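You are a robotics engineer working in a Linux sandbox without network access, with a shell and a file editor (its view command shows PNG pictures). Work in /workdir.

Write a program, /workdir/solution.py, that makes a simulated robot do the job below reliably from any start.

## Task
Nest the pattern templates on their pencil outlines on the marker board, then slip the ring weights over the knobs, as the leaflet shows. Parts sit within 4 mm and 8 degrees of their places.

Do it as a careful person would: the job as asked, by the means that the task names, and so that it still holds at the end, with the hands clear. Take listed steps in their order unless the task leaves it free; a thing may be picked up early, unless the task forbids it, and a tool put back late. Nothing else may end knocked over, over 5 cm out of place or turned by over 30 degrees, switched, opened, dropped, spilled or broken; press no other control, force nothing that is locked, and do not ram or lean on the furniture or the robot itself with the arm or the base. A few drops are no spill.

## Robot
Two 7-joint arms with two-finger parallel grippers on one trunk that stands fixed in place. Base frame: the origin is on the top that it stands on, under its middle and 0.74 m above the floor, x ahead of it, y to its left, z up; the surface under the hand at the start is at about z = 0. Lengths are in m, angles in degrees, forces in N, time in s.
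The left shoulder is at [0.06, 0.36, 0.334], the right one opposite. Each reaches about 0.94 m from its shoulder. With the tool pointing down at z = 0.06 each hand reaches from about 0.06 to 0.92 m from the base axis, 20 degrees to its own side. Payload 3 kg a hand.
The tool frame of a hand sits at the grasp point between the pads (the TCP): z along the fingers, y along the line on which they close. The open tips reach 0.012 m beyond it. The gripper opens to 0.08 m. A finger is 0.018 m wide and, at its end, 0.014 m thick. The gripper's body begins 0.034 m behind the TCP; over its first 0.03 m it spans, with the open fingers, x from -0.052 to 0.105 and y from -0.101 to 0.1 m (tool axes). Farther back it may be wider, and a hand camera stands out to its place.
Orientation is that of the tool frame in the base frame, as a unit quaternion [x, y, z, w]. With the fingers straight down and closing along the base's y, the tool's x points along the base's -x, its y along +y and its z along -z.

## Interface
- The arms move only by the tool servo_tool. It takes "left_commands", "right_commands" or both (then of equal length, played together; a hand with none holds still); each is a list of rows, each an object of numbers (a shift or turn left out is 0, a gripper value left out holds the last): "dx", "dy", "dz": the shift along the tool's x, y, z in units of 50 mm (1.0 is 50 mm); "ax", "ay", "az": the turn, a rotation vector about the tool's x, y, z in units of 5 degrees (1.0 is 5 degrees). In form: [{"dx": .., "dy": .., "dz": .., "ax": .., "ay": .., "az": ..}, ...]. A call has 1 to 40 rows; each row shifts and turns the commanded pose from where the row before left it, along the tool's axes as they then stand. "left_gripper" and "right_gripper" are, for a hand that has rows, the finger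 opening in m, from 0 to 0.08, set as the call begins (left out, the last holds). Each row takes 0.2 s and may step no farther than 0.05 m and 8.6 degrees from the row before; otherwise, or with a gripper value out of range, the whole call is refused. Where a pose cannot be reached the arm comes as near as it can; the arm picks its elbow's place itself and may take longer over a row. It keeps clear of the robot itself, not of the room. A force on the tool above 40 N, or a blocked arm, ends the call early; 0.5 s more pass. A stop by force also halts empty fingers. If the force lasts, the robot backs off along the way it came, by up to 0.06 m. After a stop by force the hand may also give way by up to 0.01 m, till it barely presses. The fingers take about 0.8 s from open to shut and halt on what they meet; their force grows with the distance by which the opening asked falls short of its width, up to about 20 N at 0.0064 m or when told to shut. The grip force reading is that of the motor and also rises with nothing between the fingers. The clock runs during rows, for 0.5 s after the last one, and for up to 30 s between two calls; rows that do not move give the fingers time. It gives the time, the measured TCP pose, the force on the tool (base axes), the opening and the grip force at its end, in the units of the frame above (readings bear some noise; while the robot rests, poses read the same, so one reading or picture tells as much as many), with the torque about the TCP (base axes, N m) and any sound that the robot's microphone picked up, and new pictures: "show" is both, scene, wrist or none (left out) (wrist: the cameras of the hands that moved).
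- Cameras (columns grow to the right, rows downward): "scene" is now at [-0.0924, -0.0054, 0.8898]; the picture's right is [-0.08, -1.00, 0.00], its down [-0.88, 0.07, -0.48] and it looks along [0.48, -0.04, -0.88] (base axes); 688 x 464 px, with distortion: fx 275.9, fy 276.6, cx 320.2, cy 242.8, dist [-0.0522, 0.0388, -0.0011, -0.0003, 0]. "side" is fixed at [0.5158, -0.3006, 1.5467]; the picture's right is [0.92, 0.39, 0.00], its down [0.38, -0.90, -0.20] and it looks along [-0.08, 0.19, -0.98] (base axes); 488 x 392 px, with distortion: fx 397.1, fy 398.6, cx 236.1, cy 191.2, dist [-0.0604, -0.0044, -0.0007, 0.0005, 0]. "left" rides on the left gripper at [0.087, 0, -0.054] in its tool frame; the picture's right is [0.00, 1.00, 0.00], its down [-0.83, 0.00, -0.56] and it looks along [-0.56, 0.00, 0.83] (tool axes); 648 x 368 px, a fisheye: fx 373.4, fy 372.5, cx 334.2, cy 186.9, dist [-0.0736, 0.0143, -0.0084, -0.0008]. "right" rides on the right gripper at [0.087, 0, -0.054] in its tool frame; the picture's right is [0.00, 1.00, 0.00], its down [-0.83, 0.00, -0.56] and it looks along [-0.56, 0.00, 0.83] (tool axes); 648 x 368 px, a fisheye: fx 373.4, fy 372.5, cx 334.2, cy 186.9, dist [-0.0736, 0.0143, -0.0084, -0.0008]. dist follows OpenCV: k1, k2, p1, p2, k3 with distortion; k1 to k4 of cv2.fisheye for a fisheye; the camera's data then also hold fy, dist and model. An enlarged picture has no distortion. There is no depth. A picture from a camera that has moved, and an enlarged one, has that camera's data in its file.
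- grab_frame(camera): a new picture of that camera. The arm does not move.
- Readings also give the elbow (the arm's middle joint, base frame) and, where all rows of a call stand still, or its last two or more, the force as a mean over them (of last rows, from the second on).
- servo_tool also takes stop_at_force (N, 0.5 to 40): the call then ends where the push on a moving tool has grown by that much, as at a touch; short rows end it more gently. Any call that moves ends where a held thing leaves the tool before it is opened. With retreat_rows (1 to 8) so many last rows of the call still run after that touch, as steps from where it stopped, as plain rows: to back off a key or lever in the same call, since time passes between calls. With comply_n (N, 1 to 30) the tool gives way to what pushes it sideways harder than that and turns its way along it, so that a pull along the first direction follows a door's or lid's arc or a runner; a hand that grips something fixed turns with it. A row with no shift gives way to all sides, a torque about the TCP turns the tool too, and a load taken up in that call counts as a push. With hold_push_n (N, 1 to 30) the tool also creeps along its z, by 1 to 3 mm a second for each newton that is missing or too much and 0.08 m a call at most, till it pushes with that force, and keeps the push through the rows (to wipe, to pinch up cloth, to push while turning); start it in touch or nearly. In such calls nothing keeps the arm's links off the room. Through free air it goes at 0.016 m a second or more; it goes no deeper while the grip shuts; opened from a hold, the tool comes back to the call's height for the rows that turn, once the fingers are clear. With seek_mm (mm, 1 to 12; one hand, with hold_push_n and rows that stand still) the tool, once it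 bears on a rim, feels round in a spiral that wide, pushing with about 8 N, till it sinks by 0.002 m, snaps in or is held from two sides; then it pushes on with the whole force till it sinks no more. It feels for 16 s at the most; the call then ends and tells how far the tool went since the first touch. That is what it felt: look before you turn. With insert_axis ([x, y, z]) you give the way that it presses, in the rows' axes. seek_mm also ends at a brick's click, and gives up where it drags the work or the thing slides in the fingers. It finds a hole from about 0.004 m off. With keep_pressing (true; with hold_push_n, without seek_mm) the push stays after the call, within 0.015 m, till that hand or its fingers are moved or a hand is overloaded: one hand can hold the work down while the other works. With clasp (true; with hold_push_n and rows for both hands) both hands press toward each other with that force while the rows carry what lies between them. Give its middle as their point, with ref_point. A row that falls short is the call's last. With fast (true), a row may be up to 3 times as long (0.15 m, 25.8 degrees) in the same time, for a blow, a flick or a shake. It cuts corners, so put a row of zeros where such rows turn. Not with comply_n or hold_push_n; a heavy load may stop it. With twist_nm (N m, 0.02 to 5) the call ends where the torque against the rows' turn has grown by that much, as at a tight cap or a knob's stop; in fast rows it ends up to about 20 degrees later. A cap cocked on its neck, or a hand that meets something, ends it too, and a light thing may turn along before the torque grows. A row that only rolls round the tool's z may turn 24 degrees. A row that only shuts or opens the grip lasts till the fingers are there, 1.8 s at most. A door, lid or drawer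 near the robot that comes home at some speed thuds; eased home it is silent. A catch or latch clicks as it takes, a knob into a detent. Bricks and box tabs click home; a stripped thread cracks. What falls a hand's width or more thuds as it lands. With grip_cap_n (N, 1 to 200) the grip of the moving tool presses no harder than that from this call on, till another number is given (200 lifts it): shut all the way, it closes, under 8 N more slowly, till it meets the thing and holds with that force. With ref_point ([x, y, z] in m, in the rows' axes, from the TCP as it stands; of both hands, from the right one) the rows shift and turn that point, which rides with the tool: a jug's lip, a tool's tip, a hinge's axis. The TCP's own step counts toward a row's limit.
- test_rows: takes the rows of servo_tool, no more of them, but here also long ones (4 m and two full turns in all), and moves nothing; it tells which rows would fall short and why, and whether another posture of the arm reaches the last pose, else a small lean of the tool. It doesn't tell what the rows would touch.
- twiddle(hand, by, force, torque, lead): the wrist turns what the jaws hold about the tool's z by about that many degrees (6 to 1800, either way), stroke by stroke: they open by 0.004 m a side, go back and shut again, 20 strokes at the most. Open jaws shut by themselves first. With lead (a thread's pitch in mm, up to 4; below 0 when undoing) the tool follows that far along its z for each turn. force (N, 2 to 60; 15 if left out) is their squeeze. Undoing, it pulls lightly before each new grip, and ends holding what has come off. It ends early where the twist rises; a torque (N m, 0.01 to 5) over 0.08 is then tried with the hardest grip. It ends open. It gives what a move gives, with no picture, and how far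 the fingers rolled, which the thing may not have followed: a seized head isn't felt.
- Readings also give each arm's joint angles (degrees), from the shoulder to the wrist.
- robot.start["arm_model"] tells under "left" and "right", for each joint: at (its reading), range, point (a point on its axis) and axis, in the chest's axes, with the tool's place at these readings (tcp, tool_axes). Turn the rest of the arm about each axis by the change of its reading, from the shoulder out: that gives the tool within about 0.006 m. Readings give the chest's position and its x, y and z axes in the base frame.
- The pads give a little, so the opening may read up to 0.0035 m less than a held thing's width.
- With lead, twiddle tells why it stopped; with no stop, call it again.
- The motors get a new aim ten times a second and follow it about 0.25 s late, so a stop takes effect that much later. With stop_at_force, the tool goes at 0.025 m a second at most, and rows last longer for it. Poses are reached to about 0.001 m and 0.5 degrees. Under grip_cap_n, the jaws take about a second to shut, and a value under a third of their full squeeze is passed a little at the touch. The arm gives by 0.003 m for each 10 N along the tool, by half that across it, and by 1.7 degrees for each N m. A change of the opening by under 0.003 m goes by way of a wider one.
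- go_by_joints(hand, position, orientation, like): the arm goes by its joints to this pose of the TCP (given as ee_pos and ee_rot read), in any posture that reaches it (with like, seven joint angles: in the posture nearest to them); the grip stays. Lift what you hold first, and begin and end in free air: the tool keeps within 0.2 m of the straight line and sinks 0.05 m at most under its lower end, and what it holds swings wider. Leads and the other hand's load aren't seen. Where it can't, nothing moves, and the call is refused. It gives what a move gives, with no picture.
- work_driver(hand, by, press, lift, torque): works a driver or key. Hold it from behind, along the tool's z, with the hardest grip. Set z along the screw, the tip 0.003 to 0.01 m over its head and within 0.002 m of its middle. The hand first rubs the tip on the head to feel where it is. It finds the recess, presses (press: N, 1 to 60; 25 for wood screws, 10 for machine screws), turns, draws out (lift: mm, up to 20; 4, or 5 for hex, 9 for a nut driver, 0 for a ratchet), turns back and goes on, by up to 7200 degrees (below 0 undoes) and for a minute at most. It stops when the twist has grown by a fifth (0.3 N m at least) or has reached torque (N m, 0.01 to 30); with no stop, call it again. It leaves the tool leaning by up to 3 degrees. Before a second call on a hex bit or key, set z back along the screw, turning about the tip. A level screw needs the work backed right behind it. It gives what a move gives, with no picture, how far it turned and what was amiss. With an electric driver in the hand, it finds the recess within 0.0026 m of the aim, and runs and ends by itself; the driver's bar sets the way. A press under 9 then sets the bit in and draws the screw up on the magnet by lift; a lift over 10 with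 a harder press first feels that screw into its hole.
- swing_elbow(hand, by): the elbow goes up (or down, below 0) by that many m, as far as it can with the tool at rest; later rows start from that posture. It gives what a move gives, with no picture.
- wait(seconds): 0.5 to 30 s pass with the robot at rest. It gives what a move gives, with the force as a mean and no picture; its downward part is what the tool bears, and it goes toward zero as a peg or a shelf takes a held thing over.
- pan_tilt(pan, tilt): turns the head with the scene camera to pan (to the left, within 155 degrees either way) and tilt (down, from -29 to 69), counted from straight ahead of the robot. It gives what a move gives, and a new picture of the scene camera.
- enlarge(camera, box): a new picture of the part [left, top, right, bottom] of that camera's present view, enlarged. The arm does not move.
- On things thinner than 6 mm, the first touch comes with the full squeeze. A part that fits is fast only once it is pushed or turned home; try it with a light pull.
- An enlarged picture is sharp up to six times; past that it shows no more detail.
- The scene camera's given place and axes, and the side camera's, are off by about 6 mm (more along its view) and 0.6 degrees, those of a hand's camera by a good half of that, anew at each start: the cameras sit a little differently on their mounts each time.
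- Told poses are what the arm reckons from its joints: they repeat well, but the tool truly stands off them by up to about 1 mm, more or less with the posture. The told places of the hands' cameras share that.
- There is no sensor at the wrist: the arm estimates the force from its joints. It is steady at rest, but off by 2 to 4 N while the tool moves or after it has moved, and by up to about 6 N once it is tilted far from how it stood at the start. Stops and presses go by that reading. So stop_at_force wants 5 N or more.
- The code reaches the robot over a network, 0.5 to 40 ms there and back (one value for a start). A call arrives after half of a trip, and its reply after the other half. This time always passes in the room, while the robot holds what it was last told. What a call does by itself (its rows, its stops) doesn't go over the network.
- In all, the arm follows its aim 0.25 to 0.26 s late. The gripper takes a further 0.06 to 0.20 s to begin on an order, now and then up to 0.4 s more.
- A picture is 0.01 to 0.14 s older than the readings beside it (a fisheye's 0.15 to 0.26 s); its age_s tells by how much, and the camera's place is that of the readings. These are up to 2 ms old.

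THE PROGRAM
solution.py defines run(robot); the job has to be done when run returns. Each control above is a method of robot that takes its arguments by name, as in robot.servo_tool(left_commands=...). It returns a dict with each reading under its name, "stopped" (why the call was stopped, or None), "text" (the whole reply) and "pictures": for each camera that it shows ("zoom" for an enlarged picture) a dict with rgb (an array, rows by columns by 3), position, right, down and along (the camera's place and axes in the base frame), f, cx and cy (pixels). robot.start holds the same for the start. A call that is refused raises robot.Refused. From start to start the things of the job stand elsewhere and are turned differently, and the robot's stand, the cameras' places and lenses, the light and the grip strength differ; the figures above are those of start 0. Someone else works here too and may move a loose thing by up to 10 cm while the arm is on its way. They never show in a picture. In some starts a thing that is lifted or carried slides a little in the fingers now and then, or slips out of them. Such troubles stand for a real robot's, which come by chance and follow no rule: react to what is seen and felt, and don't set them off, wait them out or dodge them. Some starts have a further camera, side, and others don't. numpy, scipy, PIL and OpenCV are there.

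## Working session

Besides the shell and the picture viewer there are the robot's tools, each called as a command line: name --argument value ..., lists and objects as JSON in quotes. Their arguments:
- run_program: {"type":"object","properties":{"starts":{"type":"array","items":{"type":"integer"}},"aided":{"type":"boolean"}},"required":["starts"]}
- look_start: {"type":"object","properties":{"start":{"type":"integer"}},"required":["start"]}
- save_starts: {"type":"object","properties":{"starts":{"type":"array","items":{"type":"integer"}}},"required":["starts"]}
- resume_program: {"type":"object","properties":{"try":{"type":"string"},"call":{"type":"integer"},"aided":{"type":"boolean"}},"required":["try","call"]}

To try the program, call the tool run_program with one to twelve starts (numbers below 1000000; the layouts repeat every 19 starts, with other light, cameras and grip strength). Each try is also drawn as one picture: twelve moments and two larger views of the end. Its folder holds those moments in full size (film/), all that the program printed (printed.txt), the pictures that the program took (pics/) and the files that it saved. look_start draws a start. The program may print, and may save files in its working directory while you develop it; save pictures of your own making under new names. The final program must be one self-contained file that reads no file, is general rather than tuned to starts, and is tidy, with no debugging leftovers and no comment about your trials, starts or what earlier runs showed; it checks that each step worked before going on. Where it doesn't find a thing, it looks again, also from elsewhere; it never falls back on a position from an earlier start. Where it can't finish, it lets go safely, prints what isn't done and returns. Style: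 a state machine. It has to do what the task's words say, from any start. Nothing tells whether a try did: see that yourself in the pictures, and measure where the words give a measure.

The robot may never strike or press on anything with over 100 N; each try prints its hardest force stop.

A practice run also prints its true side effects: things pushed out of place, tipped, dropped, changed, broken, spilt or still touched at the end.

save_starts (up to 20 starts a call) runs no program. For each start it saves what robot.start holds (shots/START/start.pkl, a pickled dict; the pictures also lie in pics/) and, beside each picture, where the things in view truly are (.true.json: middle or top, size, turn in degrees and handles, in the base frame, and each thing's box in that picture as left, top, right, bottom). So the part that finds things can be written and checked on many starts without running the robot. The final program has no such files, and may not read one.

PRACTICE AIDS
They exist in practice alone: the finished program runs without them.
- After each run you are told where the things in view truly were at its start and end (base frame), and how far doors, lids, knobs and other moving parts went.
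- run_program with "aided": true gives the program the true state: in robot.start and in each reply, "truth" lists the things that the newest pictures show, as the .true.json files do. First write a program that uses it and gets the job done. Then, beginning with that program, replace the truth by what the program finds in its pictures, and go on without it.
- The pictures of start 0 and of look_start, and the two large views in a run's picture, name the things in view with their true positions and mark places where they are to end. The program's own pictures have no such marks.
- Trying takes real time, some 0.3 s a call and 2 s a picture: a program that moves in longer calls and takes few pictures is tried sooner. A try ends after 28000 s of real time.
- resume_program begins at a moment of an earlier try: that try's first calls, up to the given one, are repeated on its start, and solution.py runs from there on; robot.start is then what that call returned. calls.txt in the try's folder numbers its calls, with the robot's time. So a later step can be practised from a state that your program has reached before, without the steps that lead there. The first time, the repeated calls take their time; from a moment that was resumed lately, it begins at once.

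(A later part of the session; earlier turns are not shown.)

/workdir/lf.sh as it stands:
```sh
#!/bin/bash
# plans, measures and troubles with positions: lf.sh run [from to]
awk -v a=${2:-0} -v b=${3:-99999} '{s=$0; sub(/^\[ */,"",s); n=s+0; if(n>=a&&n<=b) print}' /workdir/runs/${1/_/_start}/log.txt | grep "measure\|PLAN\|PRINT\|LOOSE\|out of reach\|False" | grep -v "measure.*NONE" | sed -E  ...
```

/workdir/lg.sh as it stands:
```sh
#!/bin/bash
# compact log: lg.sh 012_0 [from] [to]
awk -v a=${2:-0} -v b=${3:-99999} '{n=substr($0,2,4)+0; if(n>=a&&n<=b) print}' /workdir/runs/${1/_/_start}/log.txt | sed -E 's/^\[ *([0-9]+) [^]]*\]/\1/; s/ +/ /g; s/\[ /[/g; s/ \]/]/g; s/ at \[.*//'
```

View /tmp/a.png

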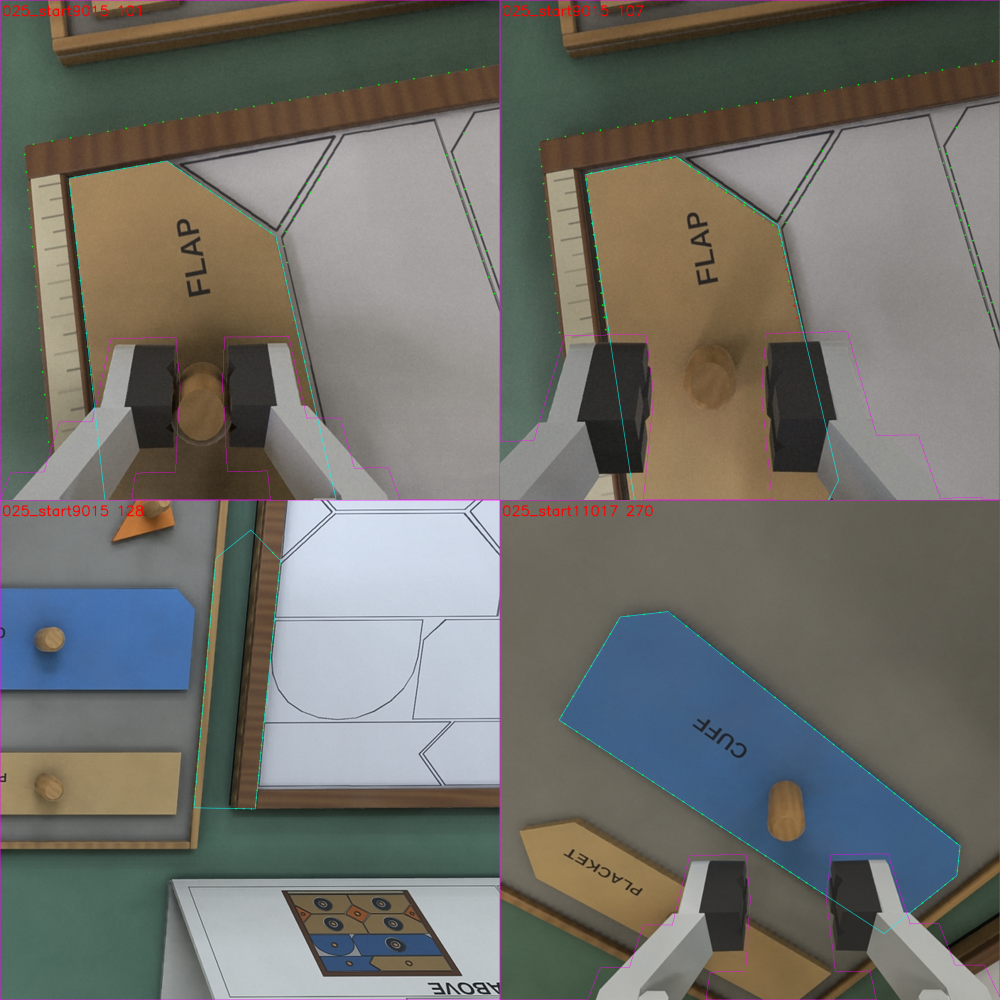

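run_program --starts '[20001,20002,20003,20004,20005,20006,20007,20008,20009,20010,20011,20012]'

```text
start 20001: the program ran to its end; ended at 741 s after 452 calls; force stops 0; side effects: none; picture: runs/026_start20001/film.png
truly, at the start (base frame, m): marker board middle [0.353, -0.095, 0.007], turned -87.0 degrees; pocket flap template middle [0.262, 0.33, 0.021], turned -91.0 degrees; pocket flap template middle [0.259, 0.176, 0.021], turned 89.0 degrees; diamond gusset template middle [0.284, -0.497, 0.021], turned 170.0 degrees; vent gusset template middle [0.123, -0.466, 0.015], turned -155.0 degrees; vent gusset template middle [0.341, -0.661, 0.015], turned 96.0 degrees; pocket flap template middle [0.349, 0.328, 0.021], turned 89.0 degrees; pocket flap template middle [0.346, 0.174, 0.021], turned -91.0 degrees; cuff template middle [0.368, -0.372, 0.021], turned -90.0 degrees; zip guard template middle [0.368, -0.533, 0.021], turned -90.0 degrees; placket template middle [0.457, -0.368, 0.021], turned -90.0 degrees; sleeve tab template middle [0.573, -0.566, 0.015], turned -52.0 degrees; ring weight middle [0.596, 0.426, 0.007], turned -6.0 degrees; ring weight middle [0.654, 0.217, 0.007], turned 171.0 degrees; ring weight middle [0.317, 0.478, 0.007], turned 16.0 degrees; ring weight middle [0.428, 0.308, 0.013], turned -89.0 degrees
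truly, at the end (base frame, m): marker board middle [0.353, -0.095, 0.007], turned -87.0 degrees; pocket flap template middle [0.335, -0.165, 0.024], turned -87.0 degrees; pocket flap template middle [0.268, -0.03, 0.024], turned 93.0 degrees; diamond gusset template middle [0.301, -0.098, 0.024], turned -87.0 degrees; vent gusset template middle [0.308, -0.22, 0.024], turned -87.0 degrees; vent gusset template middle [0.296, 0.025, 0.024], turned 92.0 degrees; pocket flap template middle [0.329, -0.028, 0.024], turned -87.0 degrees; pocket flap template middle [0.274, -0.167, 0.024], turned 93.0 degrees; cuff template middle [0.391, -0.047, 0.024], turned -87.0 degrees; zip guard template middle [0.397, -0.184, 0.024], turned -87.0 degrees; placket template middle [0.443, -0.04, 0.024], turned -87.0 degrees; sleeve tab template middle [0.448, -0.168, 0.024], turned -87.0 degrees; ring weight middle [0.274, -0.167, 0.02], turned -93.0 degrees; ring weight middle [0.329, -0.028, 0.02], turned 23.0 degrees; ring weight middle [0.391, -0.047, 0.02], turned 117.0 degrees; ring weight middle [0.267, -0.03, 0.02], turned -127.0 degrees
APPROACH: the ring weight is not where it was
All parts are in place.

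start 20002: the program ran to its end; ended at 1076 s after 628 calls; force stops 0; side effects: none; picture: runs/026_start20002/film.png
truly, at the start (base frame, m): marker board middle [0.365, -0.093, 0.007], turned -89.0 degrees; pocket flap template middle [0.275, 0.322, 0.021], turned -90.0 degrees; pocket flap template middle [0.275, 0.168, 0.021], turned 90.0 degrees; diamond gusset template middle [0.408, -0.542, 0.021], turned -175.0 degrees; vent gusset template middle [0.139, -0.453, 0.015], turned 91.0 degrees; vent gusset template middle [0.166, -0.3, 0.015], turned 23.0 degrees; pocket flap template middle [0.362, 0.322, 0.021], turned 90.0 degrees; pocket flap template middle [0.156, 0.221, 0.015], turned 88.0 degrees; cuff template middle [0.368, -0.372, 0.021], turned -90.0 degrees; zip guard template middle [0.613, -0.404, 0.015], turned 30.0 degrees; placket template middle [0.457, -0.368, 0.021], turned -90.0 degrees; sleeve tab template middle [0.315, -0.642, 0.015], turned 171.0 degrees; ring weight middle [0.597, 0.204, 0.007], turned 127.0 degrees; ring weight middle [0.441, 0.189, 0.013], turned -1.0 degrees; ring weight middle [0.371, 0.472, 0.007], turned 81.0 degrees; ring weight middle [0.149, 0.055, 0.007], turned 157.0 degrees
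truly, at the end (base frame, m): marker board middle [0.365, -0.093, 0.007], turned -89.0 degrees; pocket flap template middle [0.343, -0.025, 0.024], turned -89.0 degrees; pocket flap template middle [0.282, -0.026, 0.024], turned 91.0 degrees; diamond gusset template middle [0.313, -0.094, 0.024], turned -89.0 degrees; vent gusset template middle [0.312, 0.028, 0.024], turned 92.0 degrees; vent gusset template middle [0.316, -0.217, 0.024], turned -89.0 degrees; pocket flap template middle [0.284, -0.163, 0.024], turned 91.0 degrees; pocket flap template middle [0.345, -0.162, 0.024], turned -89.0 degrees; cuff template middle [0.405, -0.046, 0.024], turned -89.0 degrees; zip guard template middle [0.407, -0.183, 0.024], turned -89.0 degrees; placket template middle [0.456, -0.041, 0.024], turned -89.0 degrees; sleeve tab template middle [0.459, -0.169, 0.024], turned -89.0 degrees; ring weight middle [0.284, -0.163, 0.02], turned 53.0 degrees; ring weight middle [0.281, -0.026, 0.02], turned -36.0 degrees; ring weight middle [0.405, -0.047, 0.02], turned 116.0 degrees; ring weight middle [0.342, -0.025, 0.02], turned 117.0 degrees
APPROACH: it found no way there; nothing moved
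APPROACH: it found no way there; nothing moved
APPROACH: it found no way there; nothing moved
APPROACH: it found no way there; nothing moved
APPROACH: it found no way there; nothing moved
GRASP: the left arm did not finish its move (stopped in row 7 (left hand): the held thing left the tool; the commanded pose is now the measured one)
All parts are in place.

start 20003: the program ran to its end; ended at 1371 s after 858 calls; force stops 0; side effects: none; picture: runs/026_start20003/film.png
truly, at the start (base frame, m): marker board middle [0.37, -0.087, 0.007], turned -89.0 degrees; pocket flap template middle [0.274, 0.352, 0.021], turned -98.0 degrees; pocket flap template middle [0.254, 0.199, 0.021], turned 82.0 degrees; diamond gusset template middle [0.203, -0.569, 0.015], turned -123.0 degrees; vent gusset template middle [0.269, -0.372, 0.021], turned -123.0 degrees; vent gusset template middle [0.174, -0.452, 0.015], turned -140.0 degrees; pocket flap template middle [0.36, 0.34, 0.021], turned 82.0 degrees; pocket flap template middle [0.34, 0.188, 0.021], turned -98.0 degrees; cuff template middle [0.146, -0.161, 0.015], turned 90.0 degrees; zip guard template middle [0.389, -0.53, 0.021], turned 95.0 degrees; placket template middle [0.403, -0.323, 0.021], turned 7.0 degrees; sleeve tab template middle [0.5, -0.645, 0.015], turned -16.0 degrees; ring weight middle [0.44, 0.322, 0.013], turned 93.0 degrees; ring weight middle [0.653, 0.266, 0.007], turned 92.0 degrees; ring weight middle [0.444, 0.154, 0.013], turned 49.0 degrees; ring weight middle [0.552, 0.18, 0.007], turned -92.0 degrees
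truly, at the end (base frame, m): marker board middle [0.37, -0.087, 0.007], turned -89.0 degrees; pocket flap template middle [0.35, -0.155, 0.024], turned -89.0 degrees; pocket flap template middle [0.348, -0.019, 0.024], turned -89.0 degrees; diamond gusset template middle [0.318, -0.087, 0.024], turned -89.0 degrees; vent gusset template middle [0.316, 0.034, 0.024], turned 91.0 degrees; vent gusset template middle [0.321, -0.209, 0.024], turned -89.0 degrees; pocket flap template middle [0.288, -0.156, 0.024], turned 91.0 degrees; pocket flap template middle [0.287, -0.02, 0.024], turned 90.0 degrees; cuff template middle [0.41, -0.04, 0.024], turned -89.0 degrees; zip guard template middle [0.411, -0.177, 0.024], turned -90.0 degrees; placket template middle [0.461, -0.035, 0.024], turned -89.0 degrees; sleeve tab template middle [0.463, -0.163, 0.024], turned -89.0 degrees; ring weight middle [0.287, -0.019, 0.02], turned 53.0 degrees; ring weight middle [0.288, -0.155, 0.02], turned 33.0 degrees; ring weight middle [0.411, -0.04, 0.02], turned 29.0 degrees; ring weight middle [0.347, -0.019, 0.02], turned 178.0 degrees
APPROACH: the placket is not where it was
RELEASE: the placket does not sit in its place
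SEARCH: no placket is to be seen
SEARCH: no placket is to be seen
All parts are in place.

start 20004: the program ran to its end; ended at 1002 s after 632 calls; force stops 0; side effects: none; picture: runs/026_start20004/film.png
truly, at the start (base frame, m): marker board middle [0.283, -0.004, 0.007], turned 176.0 degrees; pocket flap template middle [0.275, 0.422, 0.021], turned -90.0 degrees; pocket flap template middle [0.275, 0.268, 0.021], turned 90.0 degrees; diamond gusset template middle [0.156, -0.246, 0.015], turned 143.0 degrees; vent gusset template middle [0.297, -0.189, 0.021], turned 83.0 degrees; vent gusset template middle [0.625, -0.434, 0.015], turned -58.0 degrees; pocket flap template middle [0.362, 0.422, 0.021], turned 90.0 degrees; pocket flap template middle [0.362, 0.268, 0.021], turned -90.0 degrees; cuff template middle [0.368, -0.272, 0.021], turned -90.0 degrees; zip guard template middle [0.276, -0.535, 0.015], turned -30.0 degrees; placket template middle [0.457, -0.268, 0.021], turned -90.0 degrees; sleeve tab template middle [0.423, -0.515, 0.015], turned 179.0 degrees; ring weight middle [0.57, 0.289, 0.007], turned 2.0 degrees; ring weight middle [0.585, 0.541, 0.007], turned -169.0 degrees; ring weight middle [0.649, 0.44, 0.007], turned -171.0 degrees; ring weight middle [0.435, 0.321, 0.013], turned -108.0 degrees
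truly, at the end (base frame, m): marker board middle [0.283, -0.004, 0.007], turned 176.0 degrees; pocket flap template middle [0.215, 0.022, 0.024], turned 176.0 degrees; pocket flap template middle [0.352, 0.013, 0.024], turned 176.0 degrees; diamond gusset template middle [0.286, 0.048, 0.024], turned 177.0 degrees; vent gusset template middle [0.164, 0.056, 0.024], turned 177.0 degrees; vent gusset template middle [0.408, 0.039, 0.024], turned -4.0 degrees; pocket flap template middle [0.22, 0.083, 0.024], turned -4.0 degrees; pocket flap template middle [0.357, 0.073, 0.024], turned -4.0 degrees; cuff template middle [0.326, -0.047, 0.024], turned 176.0 degrees; zip guard template middle [0.189, -0.037, 0.024], turned 176.0 degrees; placket template middle [0.328, -0.099, 0.024], turned 176.0 degrees; sleeve tab template middle [0.199, -0.09, 0.024], turned 176.0 degrees; ring weight middle [0.356, 0.074, 0.02], turned -42.0 degrees; ring weight middle [0.326, -0.047, 0.02], turned 128.0 degrees; ring weight middle [0.351, 0.012, 0.02], turned 115.0 degrees; ring weight middle [0.22, 0.083, 0.02], turned 158.0 degrees
GRASP: the pocket flap is not in the fingers
RELEASE: the vent gusset does not sit in its place
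SET_DOWN: the diamond gusset does not go into its place
CARRY: the right arm did not finish its move (stopped (right hand): the held thing left the tool; the commanded pose is now the measured one)
APPROACH: the pocket flap is not where it was
CARRY: the left arm did not finish its move (stopped (left hand): the held thing left the tool; the commanded pose is now the measured one)
All parts are in place.

start 20005: the program ran to its end; ended at 729 s after 443 calls; force stops 0; side effects: none; picture: runs/026_start20005/film.png
truly, at the start (base frame, m): marker board middle [0.305, -0.09, 0.007], turned -90.0 degrees; pocket flap template middle [0.225, 0.322, 0.021], turned -90.0 degrees; pocket flap template middle [0.225, 0.168, 0.021], turned 90.0 degrees; diamond gusset template middle [0.383, -0.329, 0.021], turned 92.0 degrees; vent gusset template middle [0.104, -0.241, 0.015], turned -143.0 degrees; vent gusset template middle [0.276, -0.348, 0.021], turned -87.0 degrees; pocket flap template middle [0.312, 0.322, 0.021], turned 90.0 degrees; pocket flap template middle [0.389, 0.464, 0.015], turned 177.0 degrees; cuff template middle [0.4, -0.64, 0.015], turned -4.0 degrees; zip guard template middle [0.318, -0.533, 0.021], turned -90.0 degrees; placket template middle [0.358, -0.415, 0.021], turned -174.0 degrees; sleeve tab template middle [0.531, -0.495, 0.015], turned -121.0 degrees; ring weight middle [0.618, 0.187, 0.007], turned -40.0 degrees; ring weight middle [0.592, 0.27, 0.007], turned 106.0 degrees; ring weight middle [0.519, 0.47, 0.007], turned -21.0 degrees; ring weight middle [0.411, 0.212, 0.013], turned -58.0 degrees
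truly, at the end (base frame, m): marker board middle [0.305, -0.09, 0.007], turned -90.0 degrees; pocket flap template middle [0.284, -0.022, 0.024], turned -90.0 degrees; pocket flap template middle [0.223, -0.022, 0.024], turned 90.0 degrees; diamond gusset template middle [0.254, -0.09, 0.024], turned 0.0 degrees; vent gusset template middle [0.254, -0.212, 0.024], turned -90.0 degrees; vent gusset template middle [0.253, 0.032, 0.024], turned 90.0 degrees; pocket flap template middle [0.223, -0.158, 0.024], turned 90.0 degrees; pocket flap template middle [0.283, -0.159, 0.024], turned -90.0 degrees; cuff template middle [0.345, -0.044, 0.024], turned -90.0 degrees; zip guard template middle [0.345, -0.181, 0.024], turned -90.0 degrees; placket template middle [0.397, -0.038, 0.024], turned -90.0 degrees; sleeve tab template middle [0.396, -0.167, 0.024], turned -90.0 degrees; ring weight middle [0.346, -0.044, 0.02], turned 160.0 degrees; ring weight middle [0.223, -0.159, 0.02], turned 45.0 degrees; ring weight middle [0.283, -0.022, 0.02], turned -112.0 degrees; ring weight middle [0.222, -0.022, 0.02], turned -108.0 degrees
All parts are in place.

start 20006: the program ran to its end; ended at 667 s after 439 calls; force stops 0; side effects: none; picture: runs/026_start20006/film.png
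truly, at the start (base frame, m): marker board middle [0.311, 0.11, 0.007], turned 176.0 degrees; pocket flap template middle [0.306, 0.505, 0.021], turned -174.0 degrees; pocket flap template middle [0.275, 0.368, 0.021], turned 90.0 degrees; diamond gusset template middle [0.528, -0.2, 0.015], turned 93.0 degrees; vent gusset template middle [0.094, -0.103, 0.015], turned -168.0 degrees; vent gusset template middle [0.506, -0.416, 0.015], turned 124.0 degrees; pocket flap template middle [0.623, 0.452, 0.015], turned 87.0 degrees; pocket flap template middle [0.409, 0.325, 0.021], turned 3.0 degrees; cuff template middle [0.368, -0.172, 0.021], turned -90.0 degrees; zip guard template middle [0.284, -0.333, 0.021], turned -106.0 degrees; placket template middle [0.457, -0.168, 0.021], turned -90.0 degrees; sleeve tab template middle [0.137, -0.234, 0.015], turned 101.0 degrees; ring weight middle [0.462, 0.478, 0.013], turned -99.0 degrees; ring weight middle [0.551, 0.653, 0.007], turned 116.0 degrees; ring weight middle [0.385, 0.662, 0.007], turned 114.0 degrees; ring weight middle [0.536, 0.374, 0.007], turned -52.0 degrees
truly, at the end (base frame, m): marker board middle [0.311, 0.11, 0.007], turned 176.0 degrees; pocket flap template middle [0.245, 0.137, 0.024], turned 176.0 degrees; pocket flap template middle [0.25, 0.198, 0.024], turned -4.0 degrees; diamond gusset template middle [0.315, 0.162, 0.024], turned 176.0 degrees; vent gusset template middle [0.193, 0.171, 0.024], turned 176.0 degrees; vent gusset template middle [0.437, 0.153, 0.024], turned -5.0 degrees; pocket flap template middle [0.382, 0.127, 0.024], turned 175.0 degrees; pocket flap template middle [0.386, 0.188, 0.024], turned -4.0 degrees; cuff template middle [0.354, 0.067, 0.024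], turned 176.0 degrees; zip guard template middle [0.218, 0.078, 0.024], turned 176.0 degrees; placket template middle [0.356, 0.015, 0.024], turned 176.0 degrees; sleeve tab template middle [0.228, 0.025, 0.024], turned 175.0 degrees; ring weight middle [0.386, 0.188, 0.02], turned -153.0 degrees; ring weight middle [0.245, 0.138, 0.02], turned 92.0 degrees; ring weight middle [0.355, 0.066, 0.02], turned 51.0 degrees; ring weight middle [0.382, 0.127, 0.02], turned -126.0 degrees
All parts are in place.

start 20007: the program ran to its end; ended at 797 s after 478 calls; force stops 0; side effects: none; picture: runs/026_start20007/film.png
truly, at the start (base frame, m): marker board middle [0.334, 0.011, 0.007], turned 165.0 degrees; pocket flap template middle [0.634, 0.416, 0.015], turned 94.0 degrees; pocket flap template middle [0.275, 0.268, 0.021], turned 90.0 degrees; diamond gusset template middle [0.271, -0.285, 0.021], turned -4.0 degrees; vent gusset template middle [0.177, -0.43, 0.015], turned 125.0 degrees; vent gusset template middle [0.277, -0.423, 0.021], turned 57.0 degrees; pocket flap template middle [0.362, 0.422, 0.021], turned 90.0 degrees; pocket flap template middle [0.362, 0.268, 0.021], turned -90.0 degrees; cuff template middle [0.368, -0.272, 0.021], turned -90.0 degrees; zip guard template middle [0.587, -0.449, 0.015], turned 87.0 degrees; placket template middle [0.457, -0.268, 0.021], turned -90.0 degrees; sleeve tab template middle [0.4, -0.544, 0.015], turned -161.0 degrees; ring weight middle [0.453, 0.459, 0.013], turned -90.0 degrees; ring weight middle [0.267, 0.449, 0.013], turned -86.0 degrees; ring weight middle [0.464, 0.56, 0.007], turned -76.0 degrees; ring weight middle [0.452, 0.371, 0.013], turned 1.0 degrees
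truly, at the end (base frame, m): marker board middle [0.334, 0.011, 0.007], turned 165.0 degrees; pocket flap template middle [0.274, 0.049, 0.024], turned 166.0 degrees; pocket flap template middle [0.405, 0.014, 0.024], turned 166.0 degrees; diamond gusset template middle [0.347, 0.062, 0.024], turned 166.0 degrees; vent gusset template middle [0.229, 0.093, 0.024], turned 166.0 degrees; vent gusset template middle [0.466, 0.03, 0.024], turned -14.0 degrees; pocket flap template middle [0.289, 0.109, 0.024], turned -15.0 degrees; pocket flap template middle [0.421, 0.074, 0.024], turned -15.0 degrees; cuff template middle [0.368, -0.04, 0.024], turned 166.0 degrees; zip guard template middle [0.237, -0.005, 0.024], turned 165.0 degrees; placket template middle [0.36, -0.091, 0.024], turned 165.0 degrees; sleeve tab template middle [0.235, -0.059, 0.024], turned 165.0 degrees; ring weight middle [0.289, 0.109, 0.02], turned -114.0 degrees; ring weight middle [0.273, 0.048, 0.02], turned -180.0 degrees; ring weight middle [0.406, 0.014, 0.02], turned -140.0 degrees; ring weight middle [0.421, 0.074, 0.02], turned -64.0 degrees
APPROACH: the pocket flap is not where it was
All parts are in place.

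start 20008: the program ran to its end; ended at 673 s after 445 calls; force stops 0; side effects: none; picture: runs/026_start20008/film.png
truly, at the start (base frame, m): marker board middle [0.355, -0.09, 0.007], turned -90.0 degrees; pocket flap template middle [0.275, 0.322, 0.021], turned -90.0 degrees; pocket flap template middle [0.194, 0.155, 0.015], turned 89.0 degrees; diamond gusset template middle [0.167, -0.208, 0.015], turned 10.0 degrees; vent gusset template middle [0.135, -0.605, 0.015], turned -70.0 degrees; vent gusset template middle [0.555, -0.496, 0.015], turned 27.0 degrees; pocket flap template middle [0.393, 0.357, 0.021], turned -175.0 degrees; pocket flap template middle [0.362, 0.168, 0.021], turned -90.0 degrees; cuff template middle [0.368, -0.372, 0.021], turned -90.0 degrees; zip guard template middle [0.358, -0.522, 0.021], turned -169.0 degrees; placket template middle [0.457, -0.368, 0.021], turned -90.0 degrees; sleeve tab template middle [0.457, -0.522, 0.021], turned -90.0 degrees; ring weight middle [0.435, 0.207, 0.013], turned -159.0 degrees; ring weight middle [0.521, 0.212, 0.007], turned 158.0 degrees; ring weight middle [0.641, 0.276, 0.007], turned -58.0 degrees; ring weight middle [0.287, 0.211, 0.013], turned -117.0 degrees
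truly, at the end (base frame, m): marker board middle [0.355, -0.09, 0.007], turned -90.0 degrees; pocket flap template middle [0.334, -0.158, 0.024], turned -90.0 degrees; pocket flap template middle [0.334, -0.022, 0.024], turned -90.0 degrees; diamond gusset template middle [0.303, -0.09, 0.024], turned 0.0 degrees; vent gusset template middle [0.304, -0.212, 0.024], turned -90.0 degrees; vent gusset template middle [0.303, 0.032, 0.024], turned 91.0 degrees; pocket flap template middle [0.273, -0.022, 0.024], turned 90.0 degrees; pocket flap template middle [0.272, -0.158, 0.024], turned 90.0 degrees; cuff template middle [0.396, -0.043, 0.024], turned -90.0 degrees; zip guard template middle [0.396, -0.181, 0.024], turned -90.0 degrees; placket template middle [0.448, -0.039, 0.024], turned -90.0 degrees; sleeve tab template middle [0.448, -0.167, 0.024], turned -90.0 degrees; ring weight middle [0.273, -0.022, 0.02], turned 171.0 degrees; ring weight middle [0.334, -0.158, 0.02], turned 158.0 degrees; ring weight middle [0.272, -0.159, 0.02], turned -118.0 degrees; ring weight middle [0.334, -0.023, 0.02], turned -137.0 degrees
APPROACH: the pocket flap is not where it was
All parts are in place.

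start 20009: the program ran to its end; ended at 780 s after 494 calls; force stops 0; side effects: none; picture: runs/026_start20009/film.png
truly, at the start (base frame, m): marker board middle [0.305, 0.06, 0.007], turned -90.0 degrees; pocket flap template middle [0.225, 0.472, 0.021], turned -90.0 degrees; pocket flap template middle [0.225, 0.318, 0.021], turned 90.0 degrees; diamond gusset template middle [0.116, -0.097, 0.015], turned -32.0 degrees; vent gusset template middle [0.513, -0.365, 0.015], turned 174.0 degrees; vent gusset template middle [0.212, -0.203, 0.021], turned 9.0 degrees; pocket flap template middle [0.312, 0.472, 0.021], turned 90.0 degrees; pocket flap template middle [0.335, 0.315, 0.021], turned 90.0 degrees; cuff template middle [0.318, -0.222, 0.021], turned -90.0 degrees; zip guard template middle [0.512, -0.207, 0.015], turned 178.0 degrees; placket template middle [0.407, -0.218, 0.021], turned -90.0 degrees; sleeve tab template middle [0.407, -0.372, 0.021], turned -90.0 degrees; ring weight middle [0.472, 0.425, 0.007], turned -115.0 degrees; ring weight middle [0.515, 0.348, 0.007], turned -33.0 degrees; ring weight middle [0.592, 0.457, 0.007], turned -165.0 degrees; ring weight middle [0.404, 0.352, 0.013], turned -92.0 degrees
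truly, at the end (base frame, m): marker board middle [0.305, 0.06, 0.007], turned -90.0 degrees; pocket flap template middle [0.284, 0.128, 0.024], turned -90.0 degrees; pocket flap template middle [0.284, -0.009, 0.024], turned -90.0 degrees; diamond gusset template middle [0.254, 0.06, 0.024], turned -90.0 degrees; vent gusset template middle [0.253, 0.182, 0.024], turned 90.0 degrees; vent gusset template middle [0.254, -0.062, 0.024], turned -90.0 degrees; pocket flap template middle [0.223, -0.008, 0.024], turned 90.0 degrees; pocket flap template middle [0.223, 0.129, 0.024], turned 91.0 degrees; cuff template middle [0.345, 0.106, 0.024], turned -90.0 degrees; zip guard template middle [0.345, -0.031, 0.024], turned -90.0 degrees; placket template middle [0.397, 0.111, 0.024], turned -90.0 degrees; sleeve tab template middle [0.397, -0.017, 0.024], turned -90.0 degrees; ring weight middle [0.284, 0.128, 0.02], turned -131.0 degrees; ring weight middle [0.223, -0.009, 0.02], turned -132.0 degrees; ring weight middle [0.284, -0.009, 0.02], turned 47.0 degrees; ring weight middle [0.223, 0.129, 0.02], turned -142.0 degrees
CARRY: the left arm did not finish its move (stopped (left hand): the held thing left the tool; the commanded pose is now the measured one)
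All parts are in place.

start 20010: the program ran to its end; ended at 705 s after 449 calls; force stops 0; side effects: none; picture: runs/026_start20010/film.png
truly, at the start (base frame, m): marker board middle [0.343, -0.092, 0.007], turned -91.0 degrees; pocket flap template middle [0.275, 0.322, 0.021], turned -90.0 degrees; pocket flap template middle [0.275, 0.168, 0.021], turned 90.0 degrees; diamond gusset template middle [0.263, -0.395, 0.021], turned 50.0 degrees; vent gusset template middle [0.424, -0.561, 0.021], turned -67.0 degrees; vent gusset template middle [0.323, -0.519, 0.021], turned -155.0 degrees; pocket flap template middle [0.362, 0.322, 0.021], turned 90.0 degrees; pocket flap template middle [0.362, 0.168, 0.021], turned -90.0 degrees; cuff template middle [0.368, -0.372, 0.021], turned -90.0 degrees; zip guard template middle [0.314, -0.646, 0.015], turned -169.0 degrees; placket template middle [0.457, -0.368, 0.021], turned -90.0 degrees; sleeve tab template middle [0.654, -0.442, 0.015], turned 122.0 degrees; ring weight middle [0.414, 0.471, 0.007], turned 131.0 degrees; ring weight middle [0.111, 0.216, 0.007], turned -18.0 degrees; ring weight middle [0.438, 0.15, 0.013], turned 124.0 degrees; ring weight middle [0.557, 0.177, 0.007], turned -152.0 degrees
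truly, at the end (base frame, m): marker board middle [0.343, -0.092, 0.007], turned -91.0 degrees; pocket flap template middle [0.322, -0.159, 0.024], turned -90.0 degrees; pocket flap template middle [0.262, -0.022, 0.024], turned 89.0 degrees; diamond gusset template middle [0.291, -0.09, 0.024], turned 89.0 degrees; vent gusset template middle [0.292, 0.031, 0.024], turned 89.0 degrees; vent gusset template middle [0.289, -0.213, 0.024], turned -91.0 degrees; pocket flap template middle [0.323, -0.022, 0.024], turned -91.0 degrees; pocket flap template middle [0.261, -0.159, 0.024], turned 89.0 degrees; cuff template middle [0.384, -0.046, 0.024], turned -90.0 degrees; zip guard template middle [0.383, -0.183, 0.024], turned -90.0 degrees; placket template middle [0.435, -0.041, 0.024], turned -91.0 degrees; sleeve tab template middle [0.435, -0.169, 0.024], turned -90.0 degrees; ring weight middle [0.324, -0.022, 0.02], turned 40.0 degrees; ring weight middle [0.383, -0.046, 0.02], turned 21.0 degrees; ring weight middle [0.262, -0.022, 0.02], turned 114.0 degrees; ring weight middle [0.261, -0.159, 0.02], turned 137.0 degrees
SET_DOWN: the vent gusset has shifted in the fingers
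All parts are in place.

start 20011: the program ran to its end; ended at 833 s after 531 calls; force stops 0; side effects: none; picture: runs/026_start20011/film.png
truly, at the start (base frame, m): marker board middle [0.331, -0.077, 0.007], turned 3.0 degrees; pocket flap template middle [0.593, 0.251, 0.015], turned -95.0 degrees; pocket flap template middle [0.275, 0.168, 0.021], turned 90.0 degrees; diamond gusset template middle [0.266, -0.554, 0.021], turned -12.0 degrees; vent gusset template middle [0.1, -0.47, 0.015], turned 30.0 degrees; vent gusset template middle [0.568, -0.438, 0.015], turned 88.0 degrees; pocket flap template middle [0.164, 0.227, 0.015], turned -97.0 degrees; pocket flap template middle [0.362, 0.168, 0.021], turned -90.0 degrees; cuff template middle [0.368, -0.372, 0.021], turned -90.0 degrees; zip guard template middle [0.368, -0.533, 0.021], turned -90.0 degrees; placket template middle [0.457, -0.368, 0.021], turned -90.0 degrees; sleeve tab template middle [0.457, -0.522, 0.021], turned -90.0 degrees; ring weight middle [0.453, 0.114, 0.013], turned -33.0 degrees; ring weight middle [0.585, 0.433, 0.007], turned 171.0 degrees; ring weight middle [0.298, 0.281, 0.013], turned 75.0 degrees; ring weight middle [0.445, 0.276, 0.013], turned 27.0 degrees
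truly, at the end (base frame, m): marker board middle [0.307, -0.045, 0.007], turned 5.0 degrees; pocket flap template middle [0.244, -0.132, 0.024], turned -175.0 degrees; pocket flap template middle [0.239, -0.068, 0.024], turned 7.0 degrees; diamond gusset template middle [0.307, -0.091, 0.024], turned 95.0 degrees; vent gusset template middle [0.433, -0.074, 0.024], turned 3.0 degrees; vent gusset template middle [0.189, -0.106, 0.024], turned -175.0 degrees; pocket flap template middle [0.375, -0.06, 0.028], turned 3.0 degrees; pocket flap template middle [0.375, -0.115, 0.026], turned -175.0 degrees; cuff template middle [0.257, -0.004, 0.024], turned 5.0 degrees; zip guard template middle [0.393, 0.006, 0.024], turned 5.0 degrees; placket template middle [0.531, -0.454, 0.012], turned -90.0 degrees; sleeve tab template middle [0.376, 0.055, 0.024], turned 5.0 degrees; ring weight middle [0.451, 0.12, 0.013], turned -33.0 degrees; ring weight middle [0.585, 0.433, 0.007], turned 171.0 degrees; ring weight middle [0.296, 0.285, 0.013], turned 75.0 degrees; ring weight middle [0.443, 0.281, 0.013], turned 27.0 degrees
GRASP: the pocket flap is not in the fingers
APPROACH: it found no way there; nothing moved
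GRASP: the fingers do not get round the vent gusset
CARRY: the right arm did not finish its move (stopped (right hand): the held thing left the tool; the commanded pose is now the measured one)
SET_DOWN: the board is not where it was
INSPECT: the board is not where it was
SURVEY: the board's outlines are not clear
SURVEY: the board's outlines are not clear
SURVEY: the board's outlines are not clear
SURVEY: the board's outlines are not clear
SURVEY: the board's outlines are not clear
SURVEY: the board's outlines are not clear
SURVEY: the board's outlines are not clear
SURVEY: the board's outlines are not clear
SURVEY: the board's outlines are not clear
Not done: placket (step 6), ring weight (step 7), ring weight (step 7), ring weight (step 7), ring weight (step 7), ring weight (step 7)

start 20012: the program ran to its end; ended at 737 s after 449 calls; force stops 0; side effects: none; picture: runs/026_start20012/film.png
truly, at the start (base frame, m): marker board middle [0.331, 0.159, 0.007], turned -92.0 degrees; pocket flap template middle [0.225, 0.572, 0.021], turned -90.0 degrees; pocket flap template middle [0.225, 0.418, 0.021], turned 90.0 degrees; diamond gusset template middle [0.108, -0.099, 0.015], turned 7.0 degrees; vent gusset template middle [0.572, -0.203, 0.015], turned -163.0 degrees; vent gusset template middle [0.221, -0.301, 0.021], turned -127.0 degrees; pocket flap template middle [0.312, 0.572, 0.021], turned 90.0 degrees; pocket flap template middle [0.348, 0.412, 0.021], turned -92.0 degrees; cuff template middle [0.318, -0.122, 0.021], turned -90.0 degrees; zip guard template middle [0.106, -0.229, 0.015], turned 95.0 degrees; placket template middle [0.407, -0.118, 0.021], turned -90.0 degrees; sleeve tab template middle [0.407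, -0.272, 0.021], turned -90.0 degrees; ring weight middle [0.396, 0.72, 0.007], turned 160.0 degrees; ring weight middle [0.564, 0.602, 0.007], turned -167.0 degrees; ring weight middle [0.415, 0.399, 0.013], turned 89.0 degrees; ring weight middle [0.203, -0.377, 0.007], turned 89.0 degrees
truly, at the end (base frame, m): marker board middle [0.331, 0.159, 0.007], turned -92.0 degrees; pocket flap template middle [0.312, 0.228, 0.024], turned -92.0 degrees; pocket flap template middle [0.307, 0.091, 0.024], turned -92.0 degrees; diamond gusset template middle [0.279, 0.161, 0.024], turned -2.0 degrees; vent gusset template middle [0.284, 0.284, 0.024], turned 89.0 degrees; vent gusset template middle [0.275, 0.039, 0.024], turned -92.0 degrees; pocket flap template middle [0.252, 0.23, 0.024], turned 88.0 degrees; pocket flap template middle [0.246, 0.094, 0.024], turned 88.0 degrees; cuff template middle [0.374, 0.203, 0.024], turned -92.0 degrees; zip guard template middle [0.367, 0.067, 0.024], turned -93.0 degrees; placket template middle [0.425, 0.206, 0.024], turned -92.0 degrees; sleeve tab template middle [0.419, 0.078, 0.024], turned -93.0 degrees; ring weight middle [0.306, 0.091, 0.02], turned -132.0 degrees; ring weight middle [0.313, 0.228, 0.02], turned -95.0 degrees; ring weight middle [0.246, 0.093, 0.02], turned 91.0 degrees; ring weight middle [0.251, 0.23, 0.02], turned 38.0 degrees
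All parts are in place.
```

```bash
cd /workdir && ./lf.sh 026_20011 | grep -v "measure" | cut -c1-150 | head -40; ./lg.sh 026_20011 | grep -B24 -A26 "PRINT SET_DOWN: the board" | cut -c1-150
```

```text
82 LOOSE 16 ['cuff', 'diam', 'plac', 'pock', 'pock', 'pock', 'pock', 'ring', 'ring', 'ring', 'ring', 'ring', 'slee', 'vent', 'vent', 'zip ']
82 PLAN pocket flap left cost 0.5 lean 0 from [593.0 249.4 0.] to [266.4 -162.4] slot [12. 25. -0. 128. -0. 27. 66.]
101 PLAN pocket flap left cost 0.7 lean 12 from [361.4 167.6 6.] to [402.8 -156.1] slot [29. 7. 3. 155. 0. 29. 2.]
108 PRINT GRASP: the pocket flap is not in the fingers
129 LOOSE 15 ['cuff', 'diam', 'plac', 'pock', 'pock', 'pock', 'ring', 'ring', 'ring', 'ring', 'ring', 'slee', 'vent', 'vent', 'zip ']
133 PLAN pocket flap left cost 0.6 lean 12 from [358.5 168.4 6.] to [402.3 -156.1] slot [31. 7. 1. 156. 0. 29. 1.]
151 PLAN vent gusset right cost 2.1 lean 22 from [568.4 -432.6 0.] to [206.1 -134.0] slot [-14. 28. 3. 119. 12. 53. 21.]
173 PLAN vent gusset right cost 10.9 lean 53 from [104.4 -468.1 0.] to [593.8 -442.7] SPARE [-36. 4. -16. 171. -12. 58. -3.]
177 PRINT APPROACH: it found no way there; nothing moved
193 LOOSE 13 ['cuff', 'diam', 'plac', 'pock', 'pock', 'ring', 'ring', 'ring', 'ring', 'ring', 'slee', 'vent', 'zip ']
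197 PLAN vent gusset right cost 13.8 lean 53 from [104.4 -468.1 0.] to [580.5 -566.6] SPARE [-25. 7. -55. 171. 21. 60. -4.]
203 servo_tool None ["right hand out of reach, approached as far as the arm can: row 2 (row 2: the arm would meet the robot's body; short by 0.005 m a
203 PRINT GRASP: the fingers do not get round the vent gusset
223 LOOSE 13 ['cuff', 'diam', 'plac', 'pock', 'pock', 'ring', 'ring', 'ring', 'ring', 'ring', 'slee', 'vent', 'zip ']
227 PLAN vent gusset right cost 11.3 lean 53 from [104.7 -468.3 0.] to [577.9 -471.1] SPARE [-75. 4. 6. 169. 0. 59. 1.]
240 PLAN vent gusset right cost 0.7 lean 0 from [577.9 -471.1 0.] to [460.0 -122.4] slot [-12. 24. -0. 131. 0. 25. -12.]
260 PLAN diamond gusset right cost 1.8 lean 22 from [266.6 -553.8 6.] to [333.3 -128.4] slot [-15. 2. -31. 164. 23. 36. 14.]
279 PLAN pocket flap right cost 1.4 lean 12 from [274.4 168.0 6.] to [262.9 -101.0] slot [71. 28. -2. 123. -23. 29. -80.]
297 PLAN pocket flap right cost 4.6 lean -24 from [163.9 227.6 0.] to [399.7 -94.7] slot [36. 39. 40. 125. -7. 13. -59.]
319 PLAN zip guard right cost 0.7 lean 12 from [368.2 -532.8 6.] to [419.4 -32.1] slot [-20. 7. -9. 156. 11. 28. 10.]
338 PLAN cuff right cost 1.1 lean 22 from [368.2 -371.8 6.] to [282.5 -39.1] slot [5. 5. -7. 157. -0. 39. -2.]
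346 go_by_joints stopped (right hand): the held thing left the tool
346 PRINT CARRY: the right arm  (stopped (right hand): the held thing left the tool
365 LOOSE 8 ['cuff', 'plac', 'ring', 'ring', 'ring', 'ring', 'ring', 'slee']
369 PLAN cuff right cost 1.4 lean 22 from [371.7 -352.2 8.4] to [282.6 -38.8] slot [5. 5. -6. 157. 11. 39. 4.]
387 PLAN sleeve tab right cost 0.6 lean 0 from [457.3 -523.1 6.] to [404.6 19.1] slot [-22. 13. -0. 150. -0. 17. -62.]
411 PLAN placket right cost 0.7 lean 12 from [457.1 -367.8 6.] to [275. 12.8] slot [0. 12. -1. 148. -0. 32. -1.]
422 PRINT SET_DOWN: the board is not where it was
428 servo_tool stopped in row 14 (right hand): the held thing left the tool
435 PRINT INSPECT: the board is not where it was
447 PRINT SURVEY: the board's outlines are not clear
457 PRINT SURVEY: the board's outlines are not clear
467 PRINT SURVEY: the board's outlines are not clear
477 PRINT SURVEY: the board's outlines are not clear
487 PRINT SURVEY: the board's outlines are not clear
497 PRINT SURVEY: the board's outlines are not clear
507 PRINT SURVEY: the board's outlines are not clear
517 PRINT SURVEY: the board's outlines are not clear
527 PRINT SURVEY: the board's outlines are not clear
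527 PRINT Not done: placket (step 6), ring weight (step 7), ring weight (step 7), ring weight (step 7), ring weight (step 7), ring weight (step 7)
398 load v398 sup 0.99 d [-0.12 0.03 -0.09] [-0.01 0.01 -0.68]
398 board v398 sup 0.97 d [0.34 0. -0.16] [-0.13 -0.09 0.08]
398 LOAD vs goal [-0.22 -0.27 44.36] [0.03 0.22 -0.75] misfit 1.07 w 13.1 F 0.0
402 load v402 sup 0.99 d [0.07 -0.22 -0.08] [0.01 0.01 -0.09]
402 board v402 sup 1.00 d [-0.28 -0.17 -0.06] [-0.11 0.02 -0.02]
402 LOAD vs goal [0.32 -0.75 0.5] [-0.04 -0.23 0.19] misfit 1.02 w 13.1 F 3.0
407 SETTLE True 7 [-0.37 -0.3 0.48] [-0.04 0.14 -0.19] h 0.2
407 RELEASE
411 board v411 sup 0.93 d [-0.28 0.2 -0.04] [-0.08 0.13 -0.12]
411 SEAT sleeve tab [0.99] face 1.00 [-0.74 -0.09 0.] [0. 0. -0.23] misfit 0.88
411 CHOOSE
411 PLAN placket right cost 0.79 lean 12 from [457.15 -367.82 6.] to [275. 12.88] slot [0. 12. -1. 148. -0. 32. -1.]
411 APPROACH
413 go right [465.86 -280.78 95.48] [14. 9. -3. 148. 2. 32. -10.] dq 0.5
414 go right [457.15 -367.82 73.45] [0. 12. -1. 148. -0. 32. -1.] dq 0.5
416 measure v416 placket [1.0, 0.7] face 1.00 c 1.00 d [-0.07 -0.51 -0.] [-0. -0. 0.]
416 GRASP
419 CARRY
420 go right [274.93 12.54 73.6] [84. 16. -21. 143. -1. 32. -29.] dq 2.8
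420 SET_DOWN
422 load v422 sup 0.09 d [0.01 0.06 -0.] [0. -0.01 1.59]
422 SEEK v422 sup 0.74 d [0.13 -10.65 -4.63] [-4.75 0. -0.82]
422 board v422 sup 0.14 d [0.17 0.64 0.09] [0.02 0.03 -0.55]
422 board v422 sup 0.15 d [0.44 1.43 0.04] [0.01 0.01 1.2]
422 PRINT SET_DOWN: the board is not where it was
422 RECOVER
424 CARRY
426 go right [419.33 -168.5 92.61] [56. 10. -26. 147. 0. 34. -21.] dq 3.1
427 go right [545.48 -453.86 79.] [-6. 20. -4. 133. -0. 34. -11.] dq 0.3
427 arrival [0.6 0.87 -0.23] [0. -0.19 0.13]
427 SET_ASIDE
428 servo_tool stopped in row 14 (right hand): the held thing left the tool; the commanded pose is now the measured one []
428 RELEASE
430 arrival [-0.29 -1.3 -0.03] [-0. 0. -0.]
430 CHOOSE
430 INSPECT
431 go right [543.53 -454.96 102.7] [-5. 17. -6. 134. -0. 36. -11.] dq 1.4
432 go right [347.58 -58.53 228.88] [46. 3. -0. 128. 0. 79. 0.] dq 5.1
435 board v435 sup 0.05 d [-0.23 -0.73 -0.07] [-0.03 0.01 -0.02]
435 board v435 sup 0.07 d [-2.01 -0.82 0.08] [0. 0.02 -1.56]
435 PRINT INSPECT: the board is not where it was
435 RECOVER
437 SURVEY
438 go right [378.65 -470. 439.27] [-16. -26. 0. 127. -6. 99. -15.] dq 1.0
445 board v445 sup 0.12 d [-9.02 16.65 0.98] [0. -0.21 1.57]
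445 board v445 sup 0.08 d [-14.04 16.67 -0.32] [-0.03 -0.13 1.54]
445 board v445 sup 0.12 d [-14.42 8.26 1.01] [0.01 -0.21 1.57]
445 board v445 sup 0.22 d [-12.41 -2.16 -26.64] [1.9 0.03 1.55]
445 board v445 sup 0.22 d [-7.08 6.35 -26.45] [1.93 0.04 1.54]
445 board v445 sup 0.12 d [-10.86 -27.36 -21.66] [-0.39 -0.26 1.26]
445 board v445 sup 0.12 d [-9.14 -8.7 11.57] [0.14 0.49 1.3]
```

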